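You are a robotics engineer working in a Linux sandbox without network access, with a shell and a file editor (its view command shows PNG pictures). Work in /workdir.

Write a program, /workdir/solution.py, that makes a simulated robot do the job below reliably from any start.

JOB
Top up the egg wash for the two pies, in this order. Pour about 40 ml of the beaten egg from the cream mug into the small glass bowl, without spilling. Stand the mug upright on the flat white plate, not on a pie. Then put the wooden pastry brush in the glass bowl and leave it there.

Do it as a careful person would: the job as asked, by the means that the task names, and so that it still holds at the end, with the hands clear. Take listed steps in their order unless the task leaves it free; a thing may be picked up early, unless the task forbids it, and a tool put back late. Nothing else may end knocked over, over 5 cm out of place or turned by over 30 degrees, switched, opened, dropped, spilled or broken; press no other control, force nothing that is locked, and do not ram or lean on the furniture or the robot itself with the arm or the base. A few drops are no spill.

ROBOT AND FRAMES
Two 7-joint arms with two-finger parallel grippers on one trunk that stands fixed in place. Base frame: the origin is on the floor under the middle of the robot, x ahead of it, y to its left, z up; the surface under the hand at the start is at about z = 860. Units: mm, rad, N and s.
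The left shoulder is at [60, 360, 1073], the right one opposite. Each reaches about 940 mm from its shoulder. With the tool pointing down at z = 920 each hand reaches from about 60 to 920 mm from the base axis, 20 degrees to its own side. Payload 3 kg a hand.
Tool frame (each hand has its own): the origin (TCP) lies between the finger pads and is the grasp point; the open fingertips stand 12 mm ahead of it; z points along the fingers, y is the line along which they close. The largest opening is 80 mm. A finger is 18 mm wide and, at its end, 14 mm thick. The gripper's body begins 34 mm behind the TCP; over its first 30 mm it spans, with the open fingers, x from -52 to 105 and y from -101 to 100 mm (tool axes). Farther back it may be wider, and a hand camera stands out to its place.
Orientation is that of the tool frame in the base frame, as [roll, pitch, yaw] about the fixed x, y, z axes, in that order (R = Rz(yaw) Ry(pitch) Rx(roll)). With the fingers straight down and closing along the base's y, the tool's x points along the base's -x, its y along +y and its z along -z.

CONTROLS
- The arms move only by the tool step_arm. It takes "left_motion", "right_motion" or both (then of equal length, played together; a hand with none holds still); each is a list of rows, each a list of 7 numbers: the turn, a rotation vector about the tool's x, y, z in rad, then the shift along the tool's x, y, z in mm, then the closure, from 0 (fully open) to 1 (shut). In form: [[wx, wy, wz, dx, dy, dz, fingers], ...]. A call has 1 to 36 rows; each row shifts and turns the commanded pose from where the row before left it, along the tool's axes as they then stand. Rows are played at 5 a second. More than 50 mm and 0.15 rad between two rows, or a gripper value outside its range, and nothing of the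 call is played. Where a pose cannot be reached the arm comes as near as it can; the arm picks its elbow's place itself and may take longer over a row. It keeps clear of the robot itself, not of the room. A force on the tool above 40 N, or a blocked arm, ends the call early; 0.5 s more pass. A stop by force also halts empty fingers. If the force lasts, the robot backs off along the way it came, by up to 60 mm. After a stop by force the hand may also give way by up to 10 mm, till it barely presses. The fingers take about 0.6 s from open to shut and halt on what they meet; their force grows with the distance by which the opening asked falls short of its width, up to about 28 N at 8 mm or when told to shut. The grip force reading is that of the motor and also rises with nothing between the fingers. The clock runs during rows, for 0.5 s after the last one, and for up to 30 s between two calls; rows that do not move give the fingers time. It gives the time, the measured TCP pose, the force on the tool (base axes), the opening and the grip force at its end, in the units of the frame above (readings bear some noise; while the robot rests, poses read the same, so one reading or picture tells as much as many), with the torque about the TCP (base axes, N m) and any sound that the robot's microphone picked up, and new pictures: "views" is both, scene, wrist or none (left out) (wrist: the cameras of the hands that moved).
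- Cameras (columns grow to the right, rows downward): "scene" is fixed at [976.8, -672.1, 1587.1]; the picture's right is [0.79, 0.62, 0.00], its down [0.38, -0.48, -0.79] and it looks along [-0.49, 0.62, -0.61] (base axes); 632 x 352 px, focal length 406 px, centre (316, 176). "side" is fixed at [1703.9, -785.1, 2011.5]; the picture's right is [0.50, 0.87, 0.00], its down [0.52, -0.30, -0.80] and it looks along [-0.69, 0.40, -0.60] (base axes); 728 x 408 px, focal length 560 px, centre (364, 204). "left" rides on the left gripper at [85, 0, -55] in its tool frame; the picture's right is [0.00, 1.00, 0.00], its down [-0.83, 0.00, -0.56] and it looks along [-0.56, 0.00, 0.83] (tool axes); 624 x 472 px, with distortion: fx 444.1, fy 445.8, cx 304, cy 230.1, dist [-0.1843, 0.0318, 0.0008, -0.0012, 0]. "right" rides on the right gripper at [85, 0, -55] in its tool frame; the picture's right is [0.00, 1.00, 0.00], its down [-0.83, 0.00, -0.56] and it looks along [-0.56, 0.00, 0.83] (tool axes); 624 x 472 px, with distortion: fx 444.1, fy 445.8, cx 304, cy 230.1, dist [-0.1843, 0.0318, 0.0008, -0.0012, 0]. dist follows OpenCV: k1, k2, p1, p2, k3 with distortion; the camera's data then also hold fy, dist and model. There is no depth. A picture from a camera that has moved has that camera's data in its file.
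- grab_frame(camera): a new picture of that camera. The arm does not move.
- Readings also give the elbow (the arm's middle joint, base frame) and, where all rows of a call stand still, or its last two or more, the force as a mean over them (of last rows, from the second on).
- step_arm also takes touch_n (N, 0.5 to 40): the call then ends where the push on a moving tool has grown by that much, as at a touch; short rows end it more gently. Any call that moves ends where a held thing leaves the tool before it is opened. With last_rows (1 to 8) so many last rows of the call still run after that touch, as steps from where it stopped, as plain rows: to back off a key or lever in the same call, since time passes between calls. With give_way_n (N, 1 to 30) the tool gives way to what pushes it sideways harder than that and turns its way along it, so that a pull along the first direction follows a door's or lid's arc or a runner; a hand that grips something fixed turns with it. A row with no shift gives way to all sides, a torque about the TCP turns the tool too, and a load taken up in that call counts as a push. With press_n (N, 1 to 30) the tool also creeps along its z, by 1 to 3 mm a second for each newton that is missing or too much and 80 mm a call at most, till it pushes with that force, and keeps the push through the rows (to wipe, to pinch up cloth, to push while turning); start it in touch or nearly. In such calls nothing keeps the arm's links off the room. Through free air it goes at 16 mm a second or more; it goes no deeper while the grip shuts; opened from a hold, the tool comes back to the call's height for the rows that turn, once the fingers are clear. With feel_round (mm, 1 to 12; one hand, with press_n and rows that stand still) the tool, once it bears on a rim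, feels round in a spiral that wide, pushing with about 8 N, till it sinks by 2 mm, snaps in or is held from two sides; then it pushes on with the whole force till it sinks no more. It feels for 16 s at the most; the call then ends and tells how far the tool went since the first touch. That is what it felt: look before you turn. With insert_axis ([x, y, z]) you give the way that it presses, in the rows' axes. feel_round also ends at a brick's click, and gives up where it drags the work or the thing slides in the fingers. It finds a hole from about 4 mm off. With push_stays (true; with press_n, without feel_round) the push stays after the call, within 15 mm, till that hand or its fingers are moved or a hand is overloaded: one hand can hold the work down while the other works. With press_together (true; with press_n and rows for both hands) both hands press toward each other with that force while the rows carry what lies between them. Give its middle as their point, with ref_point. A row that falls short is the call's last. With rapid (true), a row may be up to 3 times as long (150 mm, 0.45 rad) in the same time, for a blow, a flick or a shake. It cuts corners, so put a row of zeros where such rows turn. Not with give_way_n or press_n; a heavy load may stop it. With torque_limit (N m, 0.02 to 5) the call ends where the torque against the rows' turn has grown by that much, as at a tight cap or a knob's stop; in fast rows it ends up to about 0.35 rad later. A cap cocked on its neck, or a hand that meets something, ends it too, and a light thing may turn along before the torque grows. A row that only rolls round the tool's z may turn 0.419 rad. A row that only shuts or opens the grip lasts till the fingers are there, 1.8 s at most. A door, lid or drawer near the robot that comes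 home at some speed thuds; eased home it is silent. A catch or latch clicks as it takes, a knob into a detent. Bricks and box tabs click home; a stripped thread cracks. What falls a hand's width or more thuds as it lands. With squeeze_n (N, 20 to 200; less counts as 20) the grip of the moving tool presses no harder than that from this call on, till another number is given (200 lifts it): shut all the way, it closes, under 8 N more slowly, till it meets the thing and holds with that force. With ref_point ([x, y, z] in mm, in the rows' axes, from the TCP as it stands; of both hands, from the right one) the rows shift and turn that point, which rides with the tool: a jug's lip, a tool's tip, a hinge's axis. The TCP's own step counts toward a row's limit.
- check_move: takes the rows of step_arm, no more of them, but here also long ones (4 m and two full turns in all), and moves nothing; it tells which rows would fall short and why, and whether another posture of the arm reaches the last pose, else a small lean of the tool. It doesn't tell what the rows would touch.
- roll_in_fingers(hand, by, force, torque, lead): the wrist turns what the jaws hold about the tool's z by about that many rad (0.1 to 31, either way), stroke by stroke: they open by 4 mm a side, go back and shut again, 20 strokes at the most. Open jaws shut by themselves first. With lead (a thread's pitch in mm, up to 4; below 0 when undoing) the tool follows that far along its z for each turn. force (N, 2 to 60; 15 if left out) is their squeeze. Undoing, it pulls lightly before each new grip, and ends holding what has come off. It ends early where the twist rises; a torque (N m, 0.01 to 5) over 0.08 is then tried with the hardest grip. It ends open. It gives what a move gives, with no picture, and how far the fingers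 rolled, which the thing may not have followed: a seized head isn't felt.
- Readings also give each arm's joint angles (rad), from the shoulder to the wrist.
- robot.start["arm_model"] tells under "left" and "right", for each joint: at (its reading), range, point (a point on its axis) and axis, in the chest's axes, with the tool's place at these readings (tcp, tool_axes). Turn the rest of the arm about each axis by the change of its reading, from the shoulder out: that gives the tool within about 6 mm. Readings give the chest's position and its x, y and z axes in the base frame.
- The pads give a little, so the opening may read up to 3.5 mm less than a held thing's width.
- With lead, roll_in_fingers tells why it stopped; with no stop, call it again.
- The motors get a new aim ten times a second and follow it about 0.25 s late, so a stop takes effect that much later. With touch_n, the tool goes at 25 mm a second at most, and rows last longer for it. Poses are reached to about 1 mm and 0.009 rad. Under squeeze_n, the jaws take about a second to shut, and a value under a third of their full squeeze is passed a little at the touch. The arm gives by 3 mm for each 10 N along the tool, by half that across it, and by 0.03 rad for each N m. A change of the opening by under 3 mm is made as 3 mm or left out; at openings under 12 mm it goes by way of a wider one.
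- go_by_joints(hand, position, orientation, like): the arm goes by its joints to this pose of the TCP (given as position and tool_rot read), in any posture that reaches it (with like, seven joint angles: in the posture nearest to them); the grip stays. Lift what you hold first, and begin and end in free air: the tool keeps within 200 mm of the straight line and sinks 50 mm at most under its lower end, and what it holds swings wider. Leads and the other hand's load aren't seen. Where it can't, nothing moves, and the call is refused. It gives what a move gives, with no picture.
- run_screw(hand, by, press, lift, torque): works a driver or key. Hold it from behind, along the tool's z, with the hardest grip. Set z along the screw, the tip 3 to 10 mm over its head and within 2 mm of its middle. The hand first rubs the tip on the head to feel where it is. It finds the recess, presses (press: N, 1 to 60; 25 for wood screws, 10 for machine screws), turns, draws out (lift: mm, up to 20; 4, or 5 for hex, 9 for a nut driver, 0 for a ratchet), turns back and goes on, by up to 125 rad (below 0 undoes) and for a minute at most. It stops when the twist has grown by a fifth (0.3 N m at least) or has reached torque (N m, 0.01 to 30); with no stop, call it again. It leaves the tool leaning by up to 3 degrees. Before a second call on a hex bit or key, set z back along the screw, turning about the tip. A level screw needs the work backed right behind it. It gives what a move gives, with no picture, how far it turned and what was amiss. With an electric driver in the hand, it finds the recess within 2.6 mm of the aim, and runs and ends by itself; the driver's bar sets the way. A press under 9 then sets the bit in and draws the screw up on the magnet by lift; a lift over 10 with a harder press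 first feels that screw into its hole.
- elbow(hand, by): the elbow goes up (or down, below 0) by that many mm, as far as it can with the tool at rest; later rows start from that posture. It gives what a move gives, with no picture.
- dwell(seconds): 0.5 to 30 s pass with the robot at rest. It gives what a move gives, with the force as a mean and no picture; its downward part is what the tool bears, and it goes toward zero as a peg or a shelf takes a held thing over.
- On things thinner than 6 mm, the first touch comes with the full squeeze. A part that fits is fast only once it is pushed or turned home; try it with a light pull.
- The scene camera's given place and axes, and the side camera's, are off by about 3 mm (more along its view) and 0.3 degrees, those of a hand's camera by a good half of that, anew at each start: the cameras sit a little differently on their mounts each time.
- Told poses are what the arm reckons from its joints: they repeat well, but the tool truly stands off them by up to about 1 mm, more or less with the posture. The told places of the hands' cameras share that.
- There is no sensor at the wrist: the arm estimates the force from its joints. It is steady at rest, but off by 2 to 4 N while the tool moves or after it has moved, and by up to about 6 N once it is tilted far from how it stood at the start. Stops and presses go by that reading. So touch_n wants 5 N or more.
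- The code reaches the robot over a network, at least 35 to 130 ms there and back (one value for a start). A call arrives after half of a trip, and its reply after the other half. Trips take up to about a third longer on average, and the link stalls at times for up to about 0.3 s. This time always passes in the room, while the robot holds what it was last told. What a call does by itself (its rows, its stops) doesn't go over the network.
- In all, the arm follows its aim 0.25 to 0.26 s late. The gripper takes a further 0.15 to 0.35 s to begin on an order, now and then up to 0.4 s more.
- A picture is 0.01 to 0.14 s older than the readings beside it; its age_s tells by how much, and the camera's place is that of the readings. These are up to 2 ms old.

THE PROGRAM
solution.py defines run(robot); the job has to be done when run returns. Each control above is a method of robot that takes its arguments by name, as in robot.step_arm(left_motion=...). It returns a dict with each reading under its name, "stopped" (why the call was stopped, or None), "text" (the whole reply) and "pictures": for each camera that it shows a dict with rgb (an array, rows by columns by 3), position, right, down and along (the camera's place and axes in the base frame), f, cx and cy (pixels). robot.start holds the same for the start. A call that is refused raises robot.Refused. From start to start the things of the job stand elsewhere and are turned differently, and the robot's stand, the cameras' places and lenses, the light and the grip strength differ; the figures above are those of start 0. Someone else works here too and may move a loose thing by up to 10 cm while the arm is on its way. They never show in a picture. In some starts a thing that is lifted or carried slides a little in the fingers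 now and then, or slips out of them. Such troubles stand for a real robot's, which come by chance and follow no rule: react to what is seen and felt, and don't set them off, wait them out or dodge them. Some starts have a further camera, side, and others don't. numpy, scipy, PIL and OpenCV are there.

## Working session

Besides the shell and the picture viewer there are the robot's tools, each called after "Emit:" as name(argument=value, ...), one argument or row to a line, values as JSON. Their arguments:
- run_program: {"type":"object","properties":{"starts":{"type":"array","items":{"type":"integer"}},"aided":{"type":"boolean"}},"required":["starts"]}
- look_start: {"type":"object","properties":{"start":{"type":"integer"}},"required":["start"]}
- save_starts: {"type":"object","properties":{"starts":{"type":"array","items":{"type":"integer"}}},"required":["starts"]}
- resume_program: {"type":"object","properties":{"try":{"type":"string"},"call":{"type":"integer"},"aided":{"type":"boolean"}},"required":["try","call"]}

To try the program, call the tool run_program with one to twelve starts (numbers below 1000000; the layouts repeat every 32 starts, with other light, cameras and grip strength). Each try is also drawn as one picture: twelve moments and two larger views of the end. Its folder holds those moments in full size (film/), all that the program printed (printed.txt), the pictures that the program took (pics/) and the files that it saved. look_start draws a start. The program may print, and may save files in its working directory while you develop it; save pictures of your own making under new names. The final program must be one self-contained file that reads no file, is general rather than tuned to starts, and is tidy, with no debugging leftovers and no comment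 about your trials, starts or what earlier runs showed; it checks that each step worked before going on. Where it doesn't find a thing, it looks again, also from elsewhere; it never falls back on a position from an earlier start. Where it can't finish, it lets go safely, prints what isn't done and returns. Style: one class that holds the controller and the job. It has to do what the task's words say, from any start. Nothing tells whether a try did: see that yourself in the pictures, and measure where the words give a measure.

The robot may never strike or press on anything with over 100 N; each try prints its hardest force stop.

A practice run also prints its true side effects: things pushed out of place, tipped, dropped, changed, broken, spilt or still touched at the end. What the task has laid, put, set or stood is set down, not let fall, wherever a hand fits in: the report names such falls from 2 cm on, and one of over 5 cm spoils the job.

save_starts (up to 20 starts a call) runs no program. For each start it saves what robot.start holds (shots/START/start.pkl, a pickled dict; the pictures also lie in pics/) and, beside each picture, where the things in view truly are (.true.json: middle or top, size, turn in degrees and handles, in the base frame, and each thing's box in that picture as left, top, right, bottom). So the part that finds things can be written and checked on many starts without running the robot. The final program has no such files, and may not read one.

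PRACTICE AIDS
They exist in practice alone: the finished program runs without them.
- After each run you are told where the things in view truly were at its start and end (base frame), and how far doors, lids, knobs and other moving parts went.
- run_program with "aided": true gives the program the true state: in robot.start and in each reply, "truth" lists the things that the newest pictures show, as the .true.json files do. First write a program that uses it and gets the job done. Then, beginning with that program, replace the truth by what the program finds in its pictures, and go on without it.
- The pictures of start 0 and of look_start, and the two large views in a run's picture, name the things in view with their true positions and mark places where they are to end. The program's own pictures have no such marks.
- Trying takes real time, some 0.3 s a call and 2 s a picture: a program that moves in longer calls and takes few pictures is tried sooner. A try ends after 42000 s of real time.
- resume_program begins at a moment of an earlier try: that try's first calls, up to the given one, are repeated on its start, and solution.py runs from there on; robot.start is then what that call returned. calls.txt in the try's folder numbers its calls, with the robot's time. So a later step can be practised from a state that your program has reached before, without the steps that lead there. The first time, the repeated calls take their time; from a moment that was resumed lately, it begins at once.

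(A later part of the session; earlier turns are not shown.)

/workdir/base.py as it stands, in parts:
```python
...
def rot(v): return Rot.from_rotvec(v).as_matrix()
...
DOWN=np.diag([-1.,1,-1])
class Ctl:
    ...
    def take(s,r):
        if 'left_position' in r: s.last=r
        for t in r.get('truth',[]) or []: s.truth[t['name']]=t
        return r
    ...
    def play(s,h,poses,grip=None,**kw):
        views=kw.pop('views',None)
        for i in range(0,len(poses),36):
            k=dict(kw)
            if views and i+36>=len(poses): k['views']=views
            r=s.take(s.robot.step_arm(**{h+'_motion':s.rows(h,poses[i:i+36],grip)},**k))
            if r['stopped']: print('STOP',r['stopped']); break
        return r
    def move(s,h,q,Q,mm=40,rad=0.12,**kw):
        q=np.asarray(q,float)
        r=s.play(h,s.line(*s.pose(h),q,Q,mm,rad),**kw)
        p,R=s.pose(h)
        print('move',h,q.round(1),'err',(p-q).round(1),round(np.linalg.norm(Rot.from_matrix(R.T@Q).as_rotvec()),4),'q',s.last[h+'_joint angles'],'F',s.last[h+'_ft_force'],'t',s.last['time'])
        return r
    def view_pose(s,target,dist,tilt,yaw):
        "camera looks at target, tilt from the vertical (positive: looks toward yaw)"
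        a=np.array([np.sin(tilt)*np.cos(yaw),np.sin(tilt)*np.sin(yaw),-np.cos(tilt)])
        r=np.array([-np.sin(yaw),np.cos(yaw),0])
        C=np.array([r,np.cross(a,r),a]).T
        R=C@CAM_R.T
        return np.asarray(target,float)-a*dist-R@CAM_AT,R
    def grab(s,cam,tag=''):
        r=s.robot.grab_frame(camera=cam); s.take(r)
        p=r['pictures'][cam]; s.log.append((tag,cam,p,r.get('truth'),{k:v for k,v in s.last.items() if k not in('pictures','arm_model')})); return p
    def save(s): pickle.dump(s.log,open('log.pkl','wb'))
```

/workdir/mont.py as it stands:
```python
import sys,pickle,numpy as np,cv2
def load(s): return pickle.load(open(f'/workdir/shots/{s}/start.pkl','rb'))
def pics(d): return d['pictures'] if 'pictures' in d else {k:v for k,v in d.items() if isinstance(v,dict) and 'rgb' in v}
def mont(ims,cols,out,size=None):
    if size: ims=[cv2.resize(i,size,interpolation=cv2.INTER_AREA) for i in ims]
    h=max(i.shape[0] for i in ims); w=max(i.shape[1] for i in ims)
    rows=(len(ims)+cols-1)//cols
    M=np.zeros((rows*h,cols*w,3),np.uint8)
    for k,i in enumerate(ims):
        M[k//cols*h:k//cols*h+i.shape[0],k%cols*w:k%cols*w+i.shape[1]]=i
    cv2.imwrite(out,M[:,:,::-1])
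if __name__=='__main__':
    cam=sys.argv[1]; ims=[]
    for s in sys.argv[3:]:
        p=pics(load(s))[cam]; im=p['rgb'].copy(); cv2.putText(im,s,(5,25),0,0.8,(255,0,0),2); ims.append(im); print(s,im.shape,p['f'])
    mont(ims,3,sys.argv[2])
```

View /workdir/v/a.png

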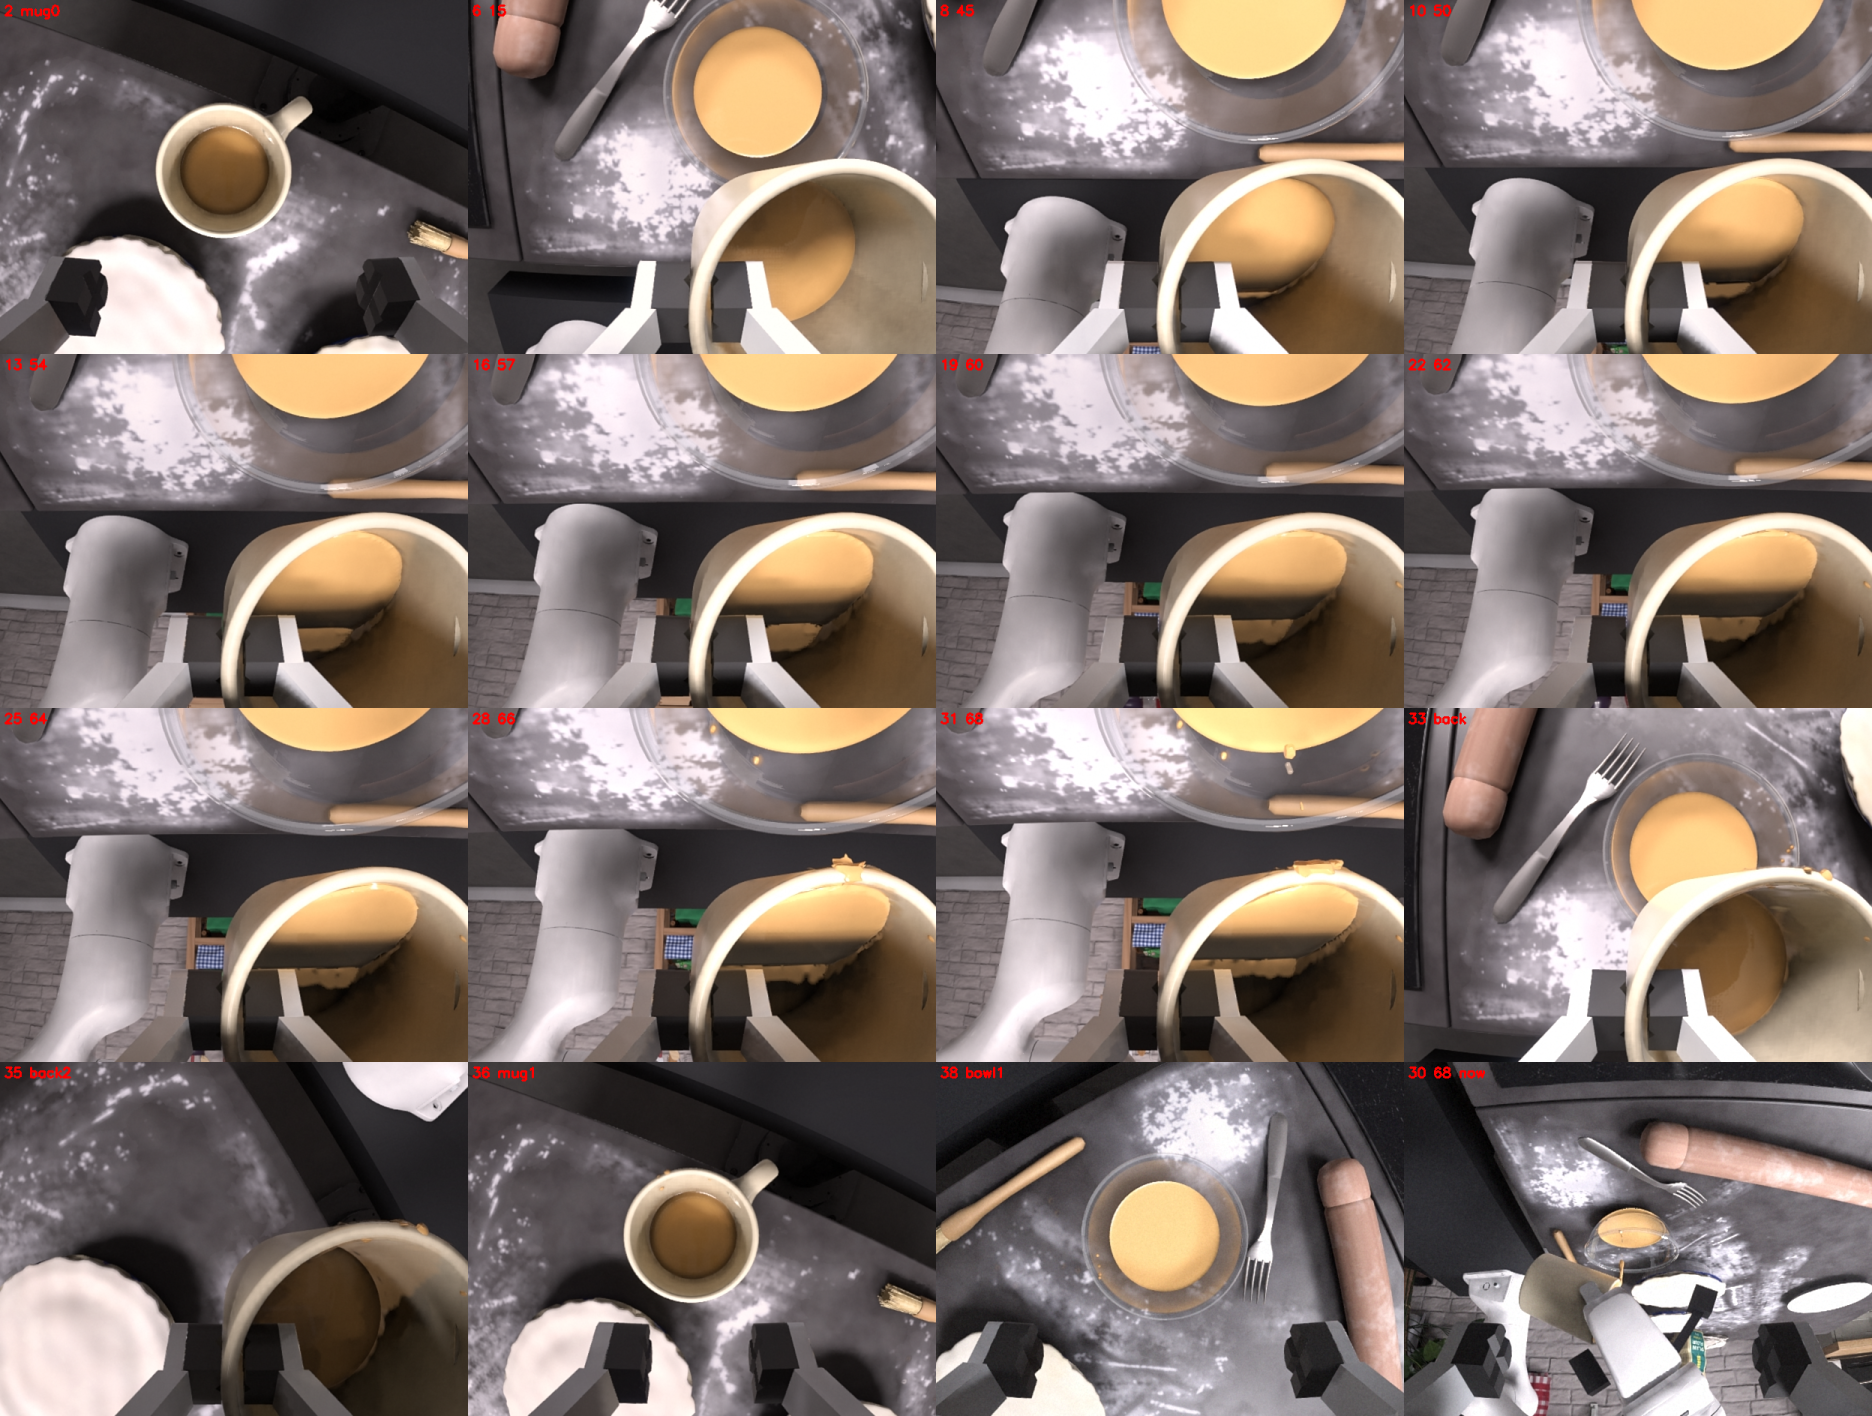

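```bash
cd /workdir; python3 -c "
import pickle
from mont import *
L=pickle.load(open('runs/006_start2/log.pkl','rb'))
ims=[cv2.resize(L[i][2]['rgb'][170:370,190:420][::-1,::-1],None,fx=2.6,fy=2.6,interpolation=cv2.INTER_CUBIC) for i in (26,27,29,30,32,34)]
mont(ims,3,'v/a.png')
"
```

```text
(no output)
```

View /workdir/v/a.png

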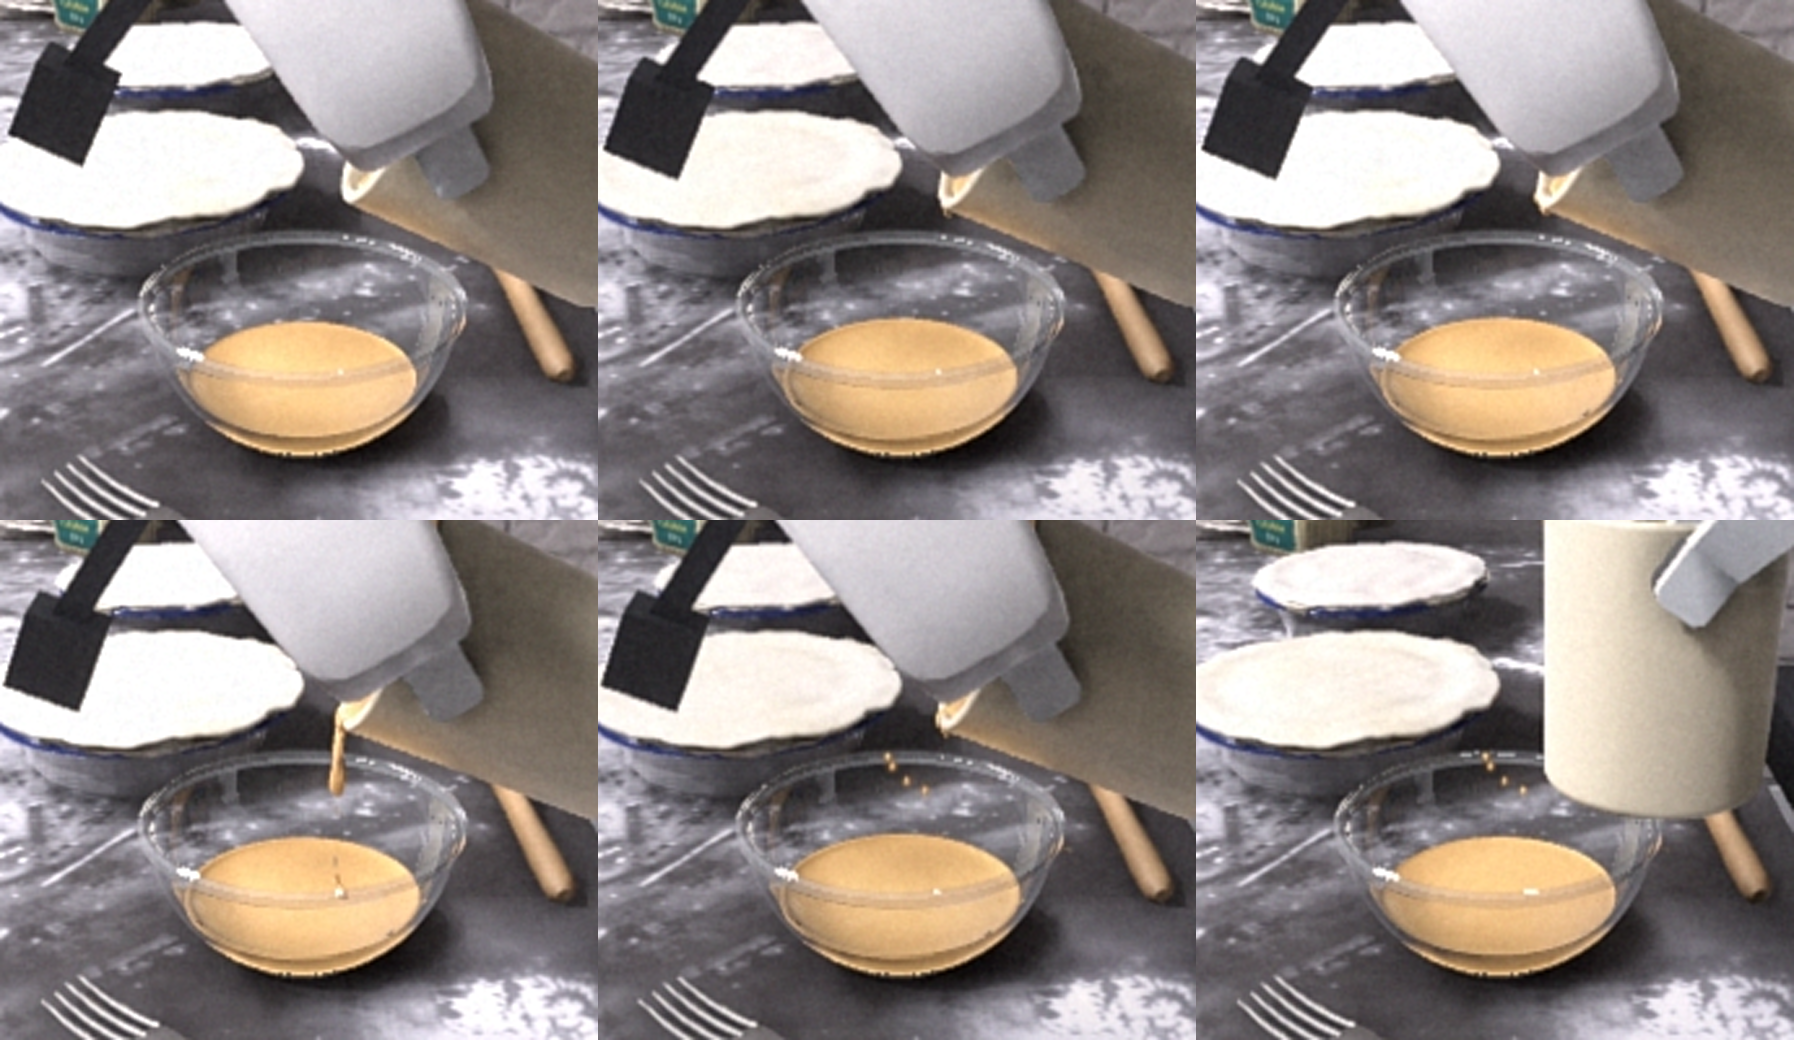

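```bash
cd /workdir; cat > e4.py <<'E'
Z=np.array([0,0,1.])
def run(robot):
    import builtins
    c=Ctl(robot); T=c.truth
    c.move('right',*c.view_pose([380,-230,860],500,0.05,0)); c.move('left',*c.view_pose([400,150,860],480,0.05,0))
    c.grab('right','R1'); c.grab('left','L1')
    bowl=np.array(T['glass bowl']['centre']); br=np.array(T['pastry brush']['centre'])
    c.move('left',*c.view_pose(bowl,260,0.0,-0.5)); c.grab('left','bowl')
    c.move('left',*c.view_pose(br,260,0.1,0)); c.grab('left','brush')
    c.move('left',[350,480,1200],DOWN)
    c.move('right',*c.view_pose([800,-80,860],560,0.45,0.3)); c.grab('right','R2')
    a=np.radians(T['mug']['yaw']); rim=np.array(T['mug']['centre'])-14.5*np.array([np.cos(a),np.sin(a),0]); rim[2]=955
    c.move('right',*c.view_pose(rim,190,0.0,0.3)); c.grab('right','mug')
    c.save()
E
sed -i "s/        print('move',h/        if np.linalg.norm(p-q)>3: print('move',h/" base.py; cat base.py e4.py > solution.py
```

```text
(no output)
```

Emit:
run_program(
  starts=[0,1,3,4,5,6,7,8,9,10,11,12],
  aided=true,
)

```text
start 0: the program ran to its end; ended at 15 s after 13 calls; force stops 0; side effects: none; picture: runs/007_start0/film.png
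truly, at the start (base frame, mm): mug middle [371.0, -252.0, 907.0], turned 63.0 degrees; glass bowl middle [471.0, 117.0, 887.0], turned 90.0 degrees; side plate middle [848.0, 4.0, 870.0], turned -174.0 degrees; pastry brush middle [371.0, 1.0, 869.0], turned -87.0 degrees; meat pie middle [547.0, -292.0, 881.0], turned 90.0 degrees; fork middle [491.0, 209.0, 866.0], turned -38.0 degrees; meat pie middle [548.0, -72.0, 881.0], turned 90.0 degrees; rolling pin middle [659.0, 230.0, 881.0], turned -15.0 degrees; flour bag middle [627.0, -521.0, 946.0], turned 134.0 degrees
truly, at the end (base frame, mm): mug middle [371.0, -252.0, 907.0], turned 63.0 degrees; glass bowl middle [471.0, 117.0, 887.0], turned 90.0 degrees; side plate middle [848.0, 4.0, 870.0], turned -174.0 degrees; pastry brush middle [371.0, 1.0, 869.0], turned -87.0 degrees; meat pie middle [547.0, -292.0, 881.0], turned 90.0 degrees; meat pie middle [548.0, -72.0, 881.0], turned 90.0 degrees; flour bag middle [627.0, -521.0, 946.0], turned 134.0 degrees

start 1: the program ran to its end; ended at 17 s after 13 calls; force stops 0; side effects: none; picture: runs/007_start1/film.png
truly, at the start (base frame, mm): mug middle [260.0, -199.0, 907.0], turned 87.0 degrees; glass bowl middle [371.0, 167.0, 887.0], turned 90.0 degrees; side plate middle [758.0, -133.0, 870.0], turned -16.0 degrees; pastry brush middle [271.0, 51.0, 869.0], turned -87.0 degrees; meat pie middle [447.0, -242.0, 881.0], turned 90.0 degrees; rolling pin middle [559.0, 280.0, 881.0], turned -15.0 degrees; flour bag middle [527.0, -471.0, 946.0], turned 134.0 degrees; meat pie middle [448.0, -22.0, 881.0], turned 90.0 degrees; fork middle [391.0, 259.0, 866.0], turned -38.0 degrees; frying pan middle [621.0, 595.0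, 903.0], turned 70.0 degrees; pastry trimmings middle [612.0, -556.0, 876.0]; dough ball middle [488.0, -583.0, 884.0]
truly, at the end (base frame, mm): mug middle [260.0, -199.0, 907.0], turned 87.0 degrees; glass bowl middle [371.0, 167.0, 887.0], turned 90.0 degrees; side plate middle [758.0, -133.0, 870.0], turned -16.0 degrees; pastry brush middle [271.0, 51.0, 869.0], turned -87.0 degrees; meat pie middle [447.0, -242.0, 881.0], turned 90.0 degrees; meat pie middle [448.0, -22.0, 881.0], turned 90.0 degrees; flour bag middle [527.0, -471.0, 946.0], turned 134.0 degrees; fork middle [391.0, 259.0, 866.0], turned -38.0 degrees; frying pan middle [621.0, 595.0, 903.0], turned 70.0 degrees; rolling pin middle [559.0, 280.0, 881.0], turned -15.0 degrees

start 3: the program ran to its end; ended at 15 s after 13 calls; force stops 0; side effects: none; picture: runs/007_start3/film.png
truly, at the start (base frame, mm): mug middle [278.0, -158.0, 907.0], turned -116.0 degrees; glass bowl middle [371.0, 167.0, 887.0], turned 90.0 degrees; side plate middle [720.0, 46.0, 870.0], turned 82.0 degrees; pastry brush middle [271.0, 51.0, 869.0], turned -87.0 degrees; meat pie middle [448.0, -22.0, 881.0], turned 90.0 degrees; rolling pin middle [559.0, 280.0, 881.0], turned -15.0 degrees; meat pie middle [447.0, -242.0, 881.0], turned 90.0 degrees; fork middle [391.0, 259.0, 866.0], turned -38.0 degrees
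truly, at the end (base frame, mm): mug middle [278.0, -158.0, 907.0], turned -116.0 degrees; glass bowl middle [371.0, 167.0, 887.0], turned 90.0 degrees; side plate middle [720.0, 46.0, 870.0], turned 82.0 degrees; pastry brush middle [271.0, 51.0, 869.0], turned -87.0 degrees; meat pie middle [447.0, -242.0, 881.0], turned 90.0 degrees; meat pie middle [448.0, -22.0, 881.0], turned 90.0 degrees; fork middle [391.0, 259.0, 866.0], turned -38.0 degrees; flour bag middle [527.0, -471.0, 946.0], turned 134.0 degrees; frying pan middle [621.0, 595.0, 903.0], turned 70.0 degrees; rolling pin middle [559.0, 280.0, 881.0], turned -15.0 degrees

start 4: the program ran to its end; ended at 18 s after 13 calls; force stops 0; side effects: none; picture: runs/007_start4/film.png
truly, at the start (base frame, mm): mug middle [330.0, -238.0, 907.0], turned 157.0 degrees; glass bowl middle [421.0, 117.0, 887.0], turned 90.0 degrees; side plate middle [805.0, -195.0, 870.0], turned 133.0 degrees; pastry brush middle [321.0, 1.0, 869.0], turned -87.0 degrees; fork middle [441.0, 209.0, 866.0], turned -38.0 degrees; rolling pin middle [609.0, 230.0, 881.0], turned -15.0 degrees; meat pie middle [497.0, -292.0, 881.0], turned 90.0 degrees; flour bag middle [577.0, -521.0, 946.0], turned 134.0 degrees; meat pie middle [498.0, -72.0, 881.0], turned 90.0 degrees
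truly, at the end (base frame, mm): mug middle [330.0, -238.0, 907.0], turned 157.0 degrees; glass bowl middle [421.0, 117.0, 887.0], turned 90.0 degrees; side plate middle [805.0, -195.0, 870.0], turned 133.0 degrees; pastry brush middle [321.0, 1.0, 869.0], turned -87.0 degrees; meat pie middle [497.0, -292.0, 881.0], turned 90.0 degrees; meat pie middle [498.0, -72.0, 881.0], turned 90.0 degrees; flour bag middle [577.0, -521.0, 946.0], turned 134.0 degrees; frying pan middle [671.0, 545.0, 903.0], turned 70.0 degrees; fork middle [441.0, 209.0, 866.0], turned -38.0 degrees

start 5: the program ran to its end; ended at 17 s after 13 calls; force stops 0; side effects: none; picture: runs/007_start5/film.png
truly, at the start (base frame, mm): mug middle [369.0, -366.0, 907.0], turned 114.0 degrees; glass bowl middle [471.0, 67.0, 887.0], turned 90.0 degrees; side plate middle [858.0, -75.0, 870.0], turned -102.0 degrees; pastry brush middle [371.0, -49.0, 869.0], turned -87.0 degrees; rolling pin middle [659.0, 180.0, 881.0], turned -15.0 degrees; fork middle [491.0, 159.0, 866.0], turned -38.0 degrees; meat pie middle [547.0, -342.0, 881.0], turned 90.0 degrees; meat pie middle [548.0, -122.0, 881.0], turned 90.0 degrees; frying pan middle [721.0, 495.0, 903.0], turned 70.0 degrees; flour bag middle [627.0, -571.0, 946.0], turned 134.0 degrees
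truly, at the end (base frame, mm): mug middle [369.0, -366.0, 907.0], turned 114.0 degrees; glass bowl middle [471.0, 67.0, 887.0], turned 90.0 degrees; side plate middle [858.0, -75.0, 870.0], turned -102.0 degrees; pastry brush middle [371.0, -49.0, 869.0], turned -87.0 degrees; meat pie middle [547.0, -342.0, 881.0], turned 90.0 degrees; flour bag middle [627.0, -571.0, 946.0], turned 134.0 degrees; meat pie middle [548.0, -122.0, 881.0], turned 90.0 degrees; dough ball middle [588.0, -683.0, 884.0]
move left [ 350.  480. 1200.] err [ 1.7  0.8 -2.6] 0.0078 q [0.068, -0.822, -0.316, 2.424, -0.225, 1.52, -0.141] F [-1.1, 1.7, -0.6] t 11.3

start 6: the program ran to its end; ended at 15 s after 13 calls; force stops 0; side effects: none; picture: runs/007_start6/film.png
truly, at the start (base frame, mm): mug middle [376.0, -175.0, 907.0], turned -162.0 degrees; glass bowl middle [471.0, 167.0, 887.0], turned 90.0 degrees; side plate middle [884.0, -57.0, 870.0], turned 37.0 degrees; pastry brush middle [371.0, 51.0, 869.0], turned -87.0 degrees; fork middle [491.0, 259.0, 866.0], turned -38.0 degrees; meat pie middle [547.0, -242.0, 881.0], turned 90.0 degrees; flour bag middle [627.0, -471.0, 946.0], turned 134.0 degrees; rolling pin middle [659.0, 280.0, 881.0], turned -15.0 degrees; meat pie middle [548.0, -22.0, 881.0], turned 90.0 degrees
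truly, at the end (base frame, mm): mug middle [376.0, -175.0, 907.0], turned -162.0 degrees; glass bowl middle [471.0, 167.0, 887.0], turned 90.0 degrees; side plate middle [884.0, -57.0, 870.0], turned 37.0 degrees; pastry brush middle [371.0, 51.0, 869.0], turned -87.0 degrees; meat pie middle [547.0, -242.0, 881.0], turned 90.0 degrees; meat pie middle [548.0, -22.0, 881.0], turned 90.0 degrees; flour bag middle [627.0, -471.0, 946.0], turned 134.0 degrees; fork middle [491.0, 259.0, 866.0], turned -38.0 degrees

start 7: the program ran to its end; ended at 17 s after 13 calls; force stops 0; side effects: none; picture: runs/007_start7/film.png
truly, at the start (base frame, mm): mug middle [374.0, -242.0, 907.0], turned -132.0 degrees; glass bowl middle [471.0, 67.0, 887.0], turned 90.0 degrees; side plate middle [813.0, -168.0, 870.0], turned 142.0 degrees; pastry brush middle [371.0, -49.0, 869.0], turned -87.0 degrees; fork middle [491.0, 159.0, 866.0], turned -38.0 degrees; rolling pin middle [659.0, 180.0, 881.0], turned -15.0 degrees; meat pie middle [547.0, -342.0, 881.0], turned 90.0 degrees; meat pie middle [548.0, -122.0, 881.0], turned 90.0 degrees; flour bag middle [627.0, -571.0, 946.0], turned 134.0 degrees
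truly, at the end (base frame, mm): mug middle [374.0, -242.0, 907.0], turned -132.0 degrees; glass bowl middle [471.0, 67.0, 887.0], turned 90.0 degrees; side plate middle [813.0, -168.0, 870.0], turned 142.0 degrees; pastry brush middle [371.0, -49.0, 869.0], turned -87.0 degrees; meat pie middle [548.0, -122.0, 881.0], turned 90.0 degrees; meat pie middle [547.0, -342.0, 881.0], turned 90.0 degrees; flour bag middle [627.0, -571.0, 946.0], turned 134.0 degrees; fork middle [491.0, 159.0, 866.0], turned -38.0 degrees
move left [ 350.  480. 1200.] err [ 2.9 -0.5 -0.9] 0.0022 q [0.154, -0.843, -0.365, 2.417, -0.269, 1.536, -0.086] F [-0.1, -2.0, -1.4] t 11.1

start 8: the program ran to its end; ended at 16 s after 13 calls; force stops 0; side effects: none; picture: runs/007_start8/film.png
truly, at the start (base frame, mm): mug middle [326.0, -320.0, 907.0], turned -33.0 degrees; glass bowl middle [421.0, 117.0, 887.0], turned 90.0 degrees; side plate middle [823.0, -209.0, 870.0], turned -17.0 degrees; pastry brush middle [321.0, 1.0, 869.0], turned -87.0 degrees; flour bag middle [577.0, -521.0, 946.0], turned 134.0 degrees; meat pie middle [497.0, -292.0, 881.0], turned 90.0 degrees; dough ball middle [538.0, -633.0, 884.0]; pastry trimmings middle [662.0, -606.0, 876.0]; rolling pin middle [609.0, 230.0, 881.0], turned -15.0 degrees; fork middle [441.0, 209.0, 866.0], turned -38.0 degrees; meat pie middle [498.0, -72.0, 881.0], turned 90.0 degrees
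truly, at the end (base frame, mm): mug middle [326.0, -320.0, 907.0], turned -33.0 degrees; glass bowl middle [421.0, 117.0, 887.0], turned 90.0 degrees; side plate middle [823.0, -209.0, 870.0], turned -17.0 degrees; pastry brush middle [321.0, 1.0, 869.0], turned -87.0 degrees; meat pie middle [497.0, -292.0, 881.0], turned 90.0 degrees; meat pie middle [498.0, -72.0, 881.0], turned 90.0 degrees; flour bag middle [577.0, -521.0, 946.0], turned 134.0 degrees; dough ball middle [538.0, -633.0, 884.0]; frying pan middle [671.0, 545.0, 903.0], turned 70.0 degrees; fork middle [441.0, 209.0, 866.0], turned -38.0 degrees

start 9: the program ran to its end; ended at 17 s after 13 calls; force stops 0; side effects: none; picture: runs/007_start9/film.png
truly, at the start (base frame, mm): mug middle [379.0, -300.0, 907.0], turned -126.0 degrees; glass bowl middle [471.0, 117.0, 887.0], turned 90.0 degrees; side plate middle [808.0, -71.0, 870.0], turned -106.0 degrees; pastry brush middle [371.0, 1.0, 869.0], turned -87.0 degrees; meat pie middle [547.0, -292.0, 881.0], turned 90.0 degrees; meat pie middle [548.0, -72.0, 881.0], turned 90.0 degrees; fork middle [491.0, 209.0, 866.0], turned -38.0 degrees; flour bag middle [627.0, -521.0, 946.0], turned 134.0 degrees; rolling pin middle [659.0, 230.0, 881.0], turned -15.0 degrees
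truly, at the end (base frame, mm): mug middle [379.0, -300.0, 907.0], turned -126.0 degrees; glass bowl middle [471.0, 117.0, 887.0], turned 90.0 degrees; side plate middle [808.0, -71.0, 870.0], turned -106.0 degrees; pastry brush middle [371.0, 1.0, 869.0], turned -87.0 degrees; meat pie middle [547.0, -292.0, 881.0], turned 90.0 degrees; meat pie middle [548.0, -72.0, 881.0], turned 90.0 degrees; flour bag middle [627.0, -521.0, 946.0], turned 134.0 degrees; dough ball middle [588.0, -633.0, 884.0]

start 10: the program ran to its end; ended at 16 s after 13 calls; force stops 0; side effects: none; picture: runs/007_start10/film.png
truly, at the start (base frame, mm): mug middle [326.0, -170.0, 907.0], turned 151.0 degrees; glass bowl middle [421.0, 117.0, 887.0], turned 90.0 degrees; side plate middle [794.0, -24.0, 870.0], turned -93.0 degrees; pastry brush middle [321.0, 1.0, 869.0], turned -87.0 degrees; rolling pin middle [609.0, 230.0, 881.0], turned -15.0 degrees; meat pie middle [497.0, -292.0, 881.0], turned 90.0 degrees; fork middle [441.0, 209.0, 866.0], turned -38.0 degrees; flour bag middle [577.0, -521.0, 946.0], turned 134.0 degrees; meat pie middle [498.0, -72.0, 881.0], turned 90.0 degrees; frying pan middle [671.0, 545.0, 903.0], turned 70.0 degrees
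truly, at the end (base frame, mm): mug middle [326.0, -170.0, 907.0], turned 151.0 degrees; glass bowl middle [421.0, 117.0, 887.0], turned 90.0 degrees; side plate middle [794.0, -24.0, 870.0], turned -93.0 degrees; pastry brush middle [321.0, 1.0, 869.0], turned -87.0 degrees; meat pie middle [498.0, -72.0, 881.0], turned 90.0 degrees; meat pie middle [497.0, -292.0, 881.0], turned 90.0 degrees; flour bag middle [577.0, -521.0, 946.0], turned 134.0 degrees; fork middle [441.0, 209.0, 866.0], turned -38.0 degrees; frying pan middle [671.0, 545.0, 903.0], turned 70.0 degrees

start 11: the program ran to its end; ended at 18 s after 13 calls; force stops 0; side effects: none; picture: runs/007_start11/film.png
truly, at the start (base frame, mm): mug middle [379.0, -294.0, 907.0], turned -37.0 degrees; glass bowl middle [471.0, 117.0, 887.0], turned 90.0 degrees; side plate middle [792.0, -177.0, 870.0], turned -89.0 degrees; pastry brush middle [371.0, 1.0, 869.0], turned -87.0 degrees; rolling pin middle [659.0, 230.0, 881.0], turned -15.0 degrees; meat pie middle [547.0, -292.0, 881.0], turned 90.0 degrees; meat pie middle [548.0, -72.0, 881.0], turned 90.0 degrees; fork middle [491.0, 209.0, 866.0], turned -38.0 degrees; flour bag middle [627.0, -521.0, 946.0], turned 134.0 degrees; frying pan middle [721.0, 545.0, 903.0], turned 70.0 degrees
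truly, at the end (base frame, mm): mug middle [379.0, -294.0, 907.0], turned -37.0 degrees; glass bowl middle [471.0, 117.0, 887.0], turned 90.0 degrees; side plate middle [792.0, -177.0, 870.0], turned -89.0 degrees; pastry brush middle [371.0, 1.0, 869.0], turned -87.0 degrees; meat pie middle [547.0, -292.0, 881.0], turned 90.0 degrees; meat pie middle [548.0, -72.0, 881.0], turned 90.0 degrees; flour bag middle [627.0, -521.0, 946.0], turned 134.0 degrees; dough ball middle [588.0, -633.0, 884.0]

start 12: the program ran to its end; ended at 16 s after 13 calls; force stops 0; side effects: none; picture: runs/007_start12/film.png
truly, at the start (base frame, mm): mug middle [339.0, -182.0, 907.0], turned -96.0 degrees; glass bowl middle [421.0, 117.0, 887.0], turned 90.0 degrees; side plate middle [878.0, -92.0, 870.0], turned 24.0 degrees; pastry brush middle [321.0, 1.0, 869.0], turned -87.0 degrees; meat pie middle [497.0, -292.0, 881.0], turned 90.0 degrees; meat pie middle [498.0, -72.0, 881.0], turned 90.0 degrees; fork middle [441.0, 209.0, 866.0], turned -38.0 degrees; flour bag middle [577.0, -521.0, 946.0], turned 134.0 degrees; rolling pin middle [609.0, 230.0, 881.0], turned -15.0 degrees
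truly, at the end (base frame, mm): mug middle [339.0, -182.0, 907.0], turned -96.0 degrees; glass bowl middle [421.0, 117.0, 887.0], turned 90.0 degrees; side plate middle [878.0, -92.0, 870.0], turned 24.0 degrees; pastry brush middle [321.0, 1.0, 869.0], turned -87.0 degrees; meat pie middle [498.0, -72.0, 881.0], turned 90.0 degrees; meat pie middle [497.0, -292.0, 881.0], turned 90.0 degrees; fork middle [441.0, 209.0, 866.0], turned -38.0 degrees; flour bag middle [577.0, -521.0, 946.0], turned 134.0 degrees; frying pan middle [671.0, 545.0, 903.0], turned 70.0 degrees
```

```bash
cd /workdir; python3 -c "
import pickle,glob
from mont import *
ims=[]
for r in sorted(glob.glob('runs/007_*'))[:12]:
    L=pickle.load(open(r+'/log.pkl','rb'))
    for i in (0,2,4,5):
        im=L[i][2]['rgb'].copy(); cv2.putText(im,r[14:],(5,35),0,1.3,(255,0,0),3); ims.append(im)
mont(ims,8,'v/a.png',(240,182))
"
```

```text
(no output)
```

View /workdir/v/a.png

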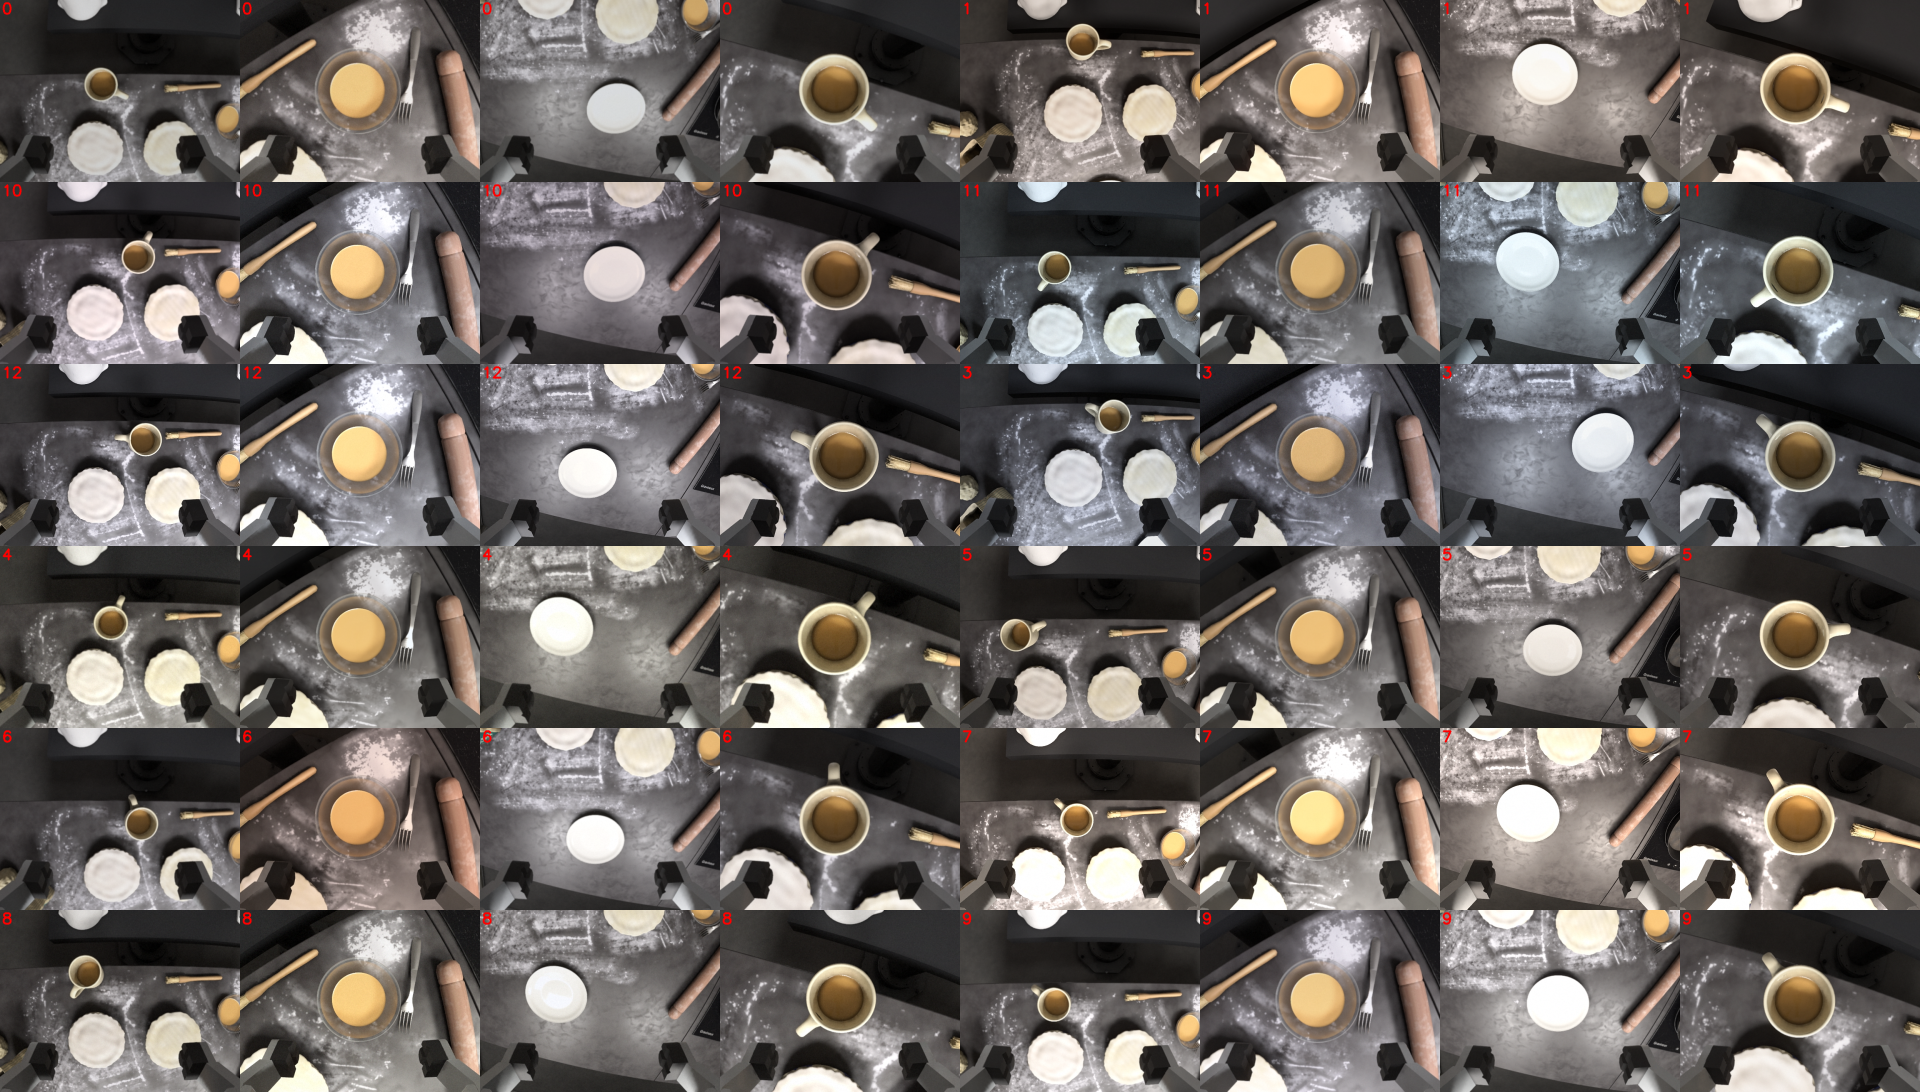

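```bash
cd /workdir; cat > e5.py <<'E'
Z=np.array([0,0,1.])
def mugframe(psi,tilt=0):
    return rot(Z*psi)@rot([0,tilt,0])
def run(robot):
    c=Ctl(robot); T=c.truth
    def rimof():
        a=np.radians(T['mug']['yaw']); rim=np.array(T['mug']['centre'])-14.5*np.array([np.cos(a),np.sin(a),0]); rim[2]=955; return rim
    bowl=np.array(T['glass bowl']['centre'])
    th=np.radians(35); side=1; psi=np.radians(240)
    z=np.array([np.sin(th),0,-np.cos(th)]); y=np.array([0,-1.,0]); G=np.array([np.cross(y,z),y,z]).T; g=np.array([0,side*38.5,-12])
    def tool(rim,psi,tilt=0):
        M=mugframe(psi,tilt); return rim+M@g,M@G
    pp=np.radians(360); f=np.array([np.cos(pp),np.sin(pp),0])
    def pour(t):
        lip=bowl-f*5; lip[2]=915+10+min(95*np.cos(t),53/np.tan(max(t,.01)))+max(0,t-1.3)*130
        return tool(lip-mugframe(pp,t)@[40,0,0],pp,t)
    def measure(k):
        for j,(d,t,yw) in enumerate([(230,0,-.5),(250,0.65,-.5),(250,-.5,-.5)]):
            c.move('left',*c.view_pose(bowl,d,t,yw)); c.grab('left',f'bowl {k} {j}')
        c.move('left',*c.view_pose(bowl,430,1.05,-1.6))
        rim=rimof()
        for j,(d,t) in enumerate([(170,0),(170,0.27),(170,-0.27)]):
            c.move('right',*c.view_pose(rim,d,t,0.4)); c.grab('right',f'mug {k} {j}')
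    measure(0)
    for k,tt in enumerate((69,73,79,100)):
        rim=rimof()
        c.move('right',*tool(rim+Z*70,psi),grip=0.62)
        c.move('right',*tool(rim,psi),touch_n=8)
        r=c.take(robot.step_arm(right_motion=[[0,0,0,0,0,0,1]]*3)); c.grip['right']=1
        c.move('right',*tool(rim+Z*80,psi),mm=10)
        c.move('right',*pour(0),mm=20,rad=0.08)
        c.play('right',[pour(np.radians(x)) for x in np.linspace(0,15,5)[1:]]); c.take(robot.dwell(seconds=1)); c.grab('right',f'pre15 {k}')
        t0=[62,66,70,76][k]
        c.play('right',[pour(np.radians(x)) for x in np.linspace(15,t0,20)[1:]]); c.grab('right',f'pre {k}')
        c.play('right',[pour(np.radians(x)) for x in np.linspace(t0,tt,30)[1:]])
        for w in (0.5,1,2,4):
            c.take(robot.dwell(seconds=w)); c.grab('right',f'pour {k} {w}')
        c.grab('left',f'side {k}'); print(tt,c.truth['mug'],c.last['right_tool_rot'])
        c.play('right',[pour(np.radians(x)) for x in np.linspace(tt,15,20)[1:]]); c.take(robot.dwell(seconds=1)); c.grab('right',f'post15 {k}')
        c.move('right',*pour(0),mm=20,rad=0.08)
        c.move('right',*tool(rim+Z*80,psi),mm=20,rad=0.08)
        c.move('right',*tool(rim-Z*5,psi),touch_n=5)
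        r=c.take(robot.step_arm(right_motion=[[0,0,0,0,0,0,.62]]*3)); c.grip['right']=.62
        c.move('right',*tool(rim+Z*70,psi)); c.grab('right','released')
        measure(k+1)
    c.save()
E
cat base.py e5.py > solution.py
```

```text
(no output)
```

Emit:
run_program(
  starts=[2],
  aided=true,
)

```text
start 2: the program ran to its end; ended at 333 s after 181 calls; force stops 0; side effects: none; picture: runs/008_start2/film.png
truly, at the start (base frame, mm): mug middle [328.0, -209.0, 907.0], turned 152.0 degrees; glass bowl middle [421.0, 167.0, 887.0], turned 90.0 degrees; side plate middle [867.0, -157.0, 870.0], turned 179.0 degrees; pastry brush middle [321.0, 51.0, 869.0], turned -87.0 degrees; rolling pin middle [609.0, 280.0, 881.0], turned -15.0 degrees; fork middle [441.0, 259.0, 866.0], turned -38.0 degrees; meat pie middle [497.0, -242.0, 881.0], turned 90.0 degrees; flour bag middle [577.0, -471.0, 946.0], turned 134.0 degrees; frying pan middle [671.0, 595.0, 903.0], turned 70.0 degrees; meat pie middle [498.0, -22.0, 881.0], turned 90.0 degrees
truly, at the end (base frame, mm): mug middle [331.0, -215.0, 907.0], turned 160.0 degrees; glass bowl middle [421.0, 167.0, 887.0], turned 90.0 degrees; side plate middle [867.0, -157.0, 870.0], turned 179.0 degrees; pastry brush middle [321.0, 51.0, 869.0], turned -87.0 degrees; meat pie middle [497.0, -242.0, 881.0], turned 90.0 degrees; meat pie middle [498.0, -22.0, 881.0], turned 90.0 degrees; fork middle [441.0, 259.0, 866.0], turned -38.0 degrees; rolling pin middle [609.0, 280.0, 881.0], turned -15.0 degrees; frying pan middle [671.0, 595.0, 903.0], turned 70.0 degrees; flour bag middle [577.0, -471.0, 946.0], turned 134.0 degrees; dough ball middle [538.0, -583.0, 884.0]
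69 {'name': 'mug', 'centre': [357.0, 153.0, 962.0], 'size': [116.0, 78.0, 95.0], 'yaw': -91.0, 'tilt': 69, 'foot_top_z': [906.0, 1019.0], 'handles': [[364.0, 99.0, 963.0]]} [3.14, 0.595, -0.003]
STOP stopped in row 3 (right hand): the force on the tool changed by as much as was asked; the commanded pose now lies on the row's line, as far along as the tool got
move right [ 374.1 -235.1  938. ] err [-0.3  0.3  6.9] 0.0047 q [0.3, -0.113, 0.23, 2.532, -0.279, 1.271, -0.367] F [-1.2, 0.4, -1.7] t 75.6
73 {'name': 'mug', 'centre': [359.0, 153.0, 963.0], 'size': [116.0, 78.0, 95.0], 'yaw': -90.0, 'tilt': 73, 'foot_top_z': [907.0, 1019.0], 'handles': [[367.0, 100.0, 960.0]]} [-3.138, 0.663, 0.005]
STOP stopped in row 3 (right hand): the force on the tool changed by as much as was asked; the commanded pose now lies on the row's line, as far along as the tool got
move right [ 374.3 -235.8  938. ] err [-0.2 -0.1  6.2] 0.0049 q [0.295, -0.113, 0.234, 2.534, -0.279, 1.267, -0.367] F [-1.0, 0.5, -1.3] t 154.0
79 {'name': 'mug', 'centre': [363.0, 153.0, 972.0], 'size': [116.0, 78.0, 95.0], 'yaw': -90.0, 'tilt': 79, 'foot_top_z': [919.0, 1026.0], 'handles': [[370.0, 100.0, 968.0]]} [3.136, 0.771, -0.005]
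STOP stopped in row 3 (right hand): the force on the tool changed by as much as was asked; the commanded pose now lies on the row's line, as far along as the tool got
move right [ 375.4 -236.6  938. ] err [ 0.9 -0.1  6.6] 0.0067 q [0.29, -0.11, 0.234, 2.531, -0.279, 1.267, -0.372] F [-0.1, 1.1, -2.6] t 232.7
move right [ 376.   205.5 1008. ] err [-0.2  0.3  3.5] 0.0113 q [0.635, 0.326, 0.581, 1.932, -0.981, 0.925, -1.351] F [-0.5, -0.5, -1.8] t 268.9
100 {'name': 'mug', 'centre': [375.0, 154.0, 1010.0], 'size': [116.0, 78.0, 95.0], 'yaw': -94.0, 'tilt': 101, 'foot_top_z': [954.0, 1065.0], 'handles': [[379.0, 101.0, 1000.0]]} [3.129, 1.138, -0.018]
STOP stopped in row 3 (right hand): the force on the tool changed by as much as was asked; the commanded pose now lies on the row's line, as far along as the tool got
move right [ 376.6 -237.1  938. ] err [-0.5 -1.2  6.9] 0.004 q [0.288, -0.112, 0.232, 2.531, -0.283, 1.269, -0.374] F [-0.3, 0.4, -1.7] t 311.6
```

```bash
cd /workdir; python3 -c "
import pickle
from mont import *
L=pickle.load(open('runs/008_start2/log.pkl','rb'))
D={l[0]:l[2]['rgb'] for l in L}
ims=[]
for k in range(5):
    ims+=[D[f'bowl {k} 0'][100:360,175:435],D[f'bowl {k} 1'][100:360,175:435],D[f'mug {k} 0'][100:360,175:435]]
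    if k: ims+=[cv2.resize(D[n],(344,260))[:,84:] for n in (f'pre {k-1}',f'pour {k-1} 0.5',f'pour {k-1} 4',f'post15 {k-1}')]
    else: ims+=[ims[0]*0]*4
mont(ims,7,'v/a.png')
"
```

```text
(no output)
```

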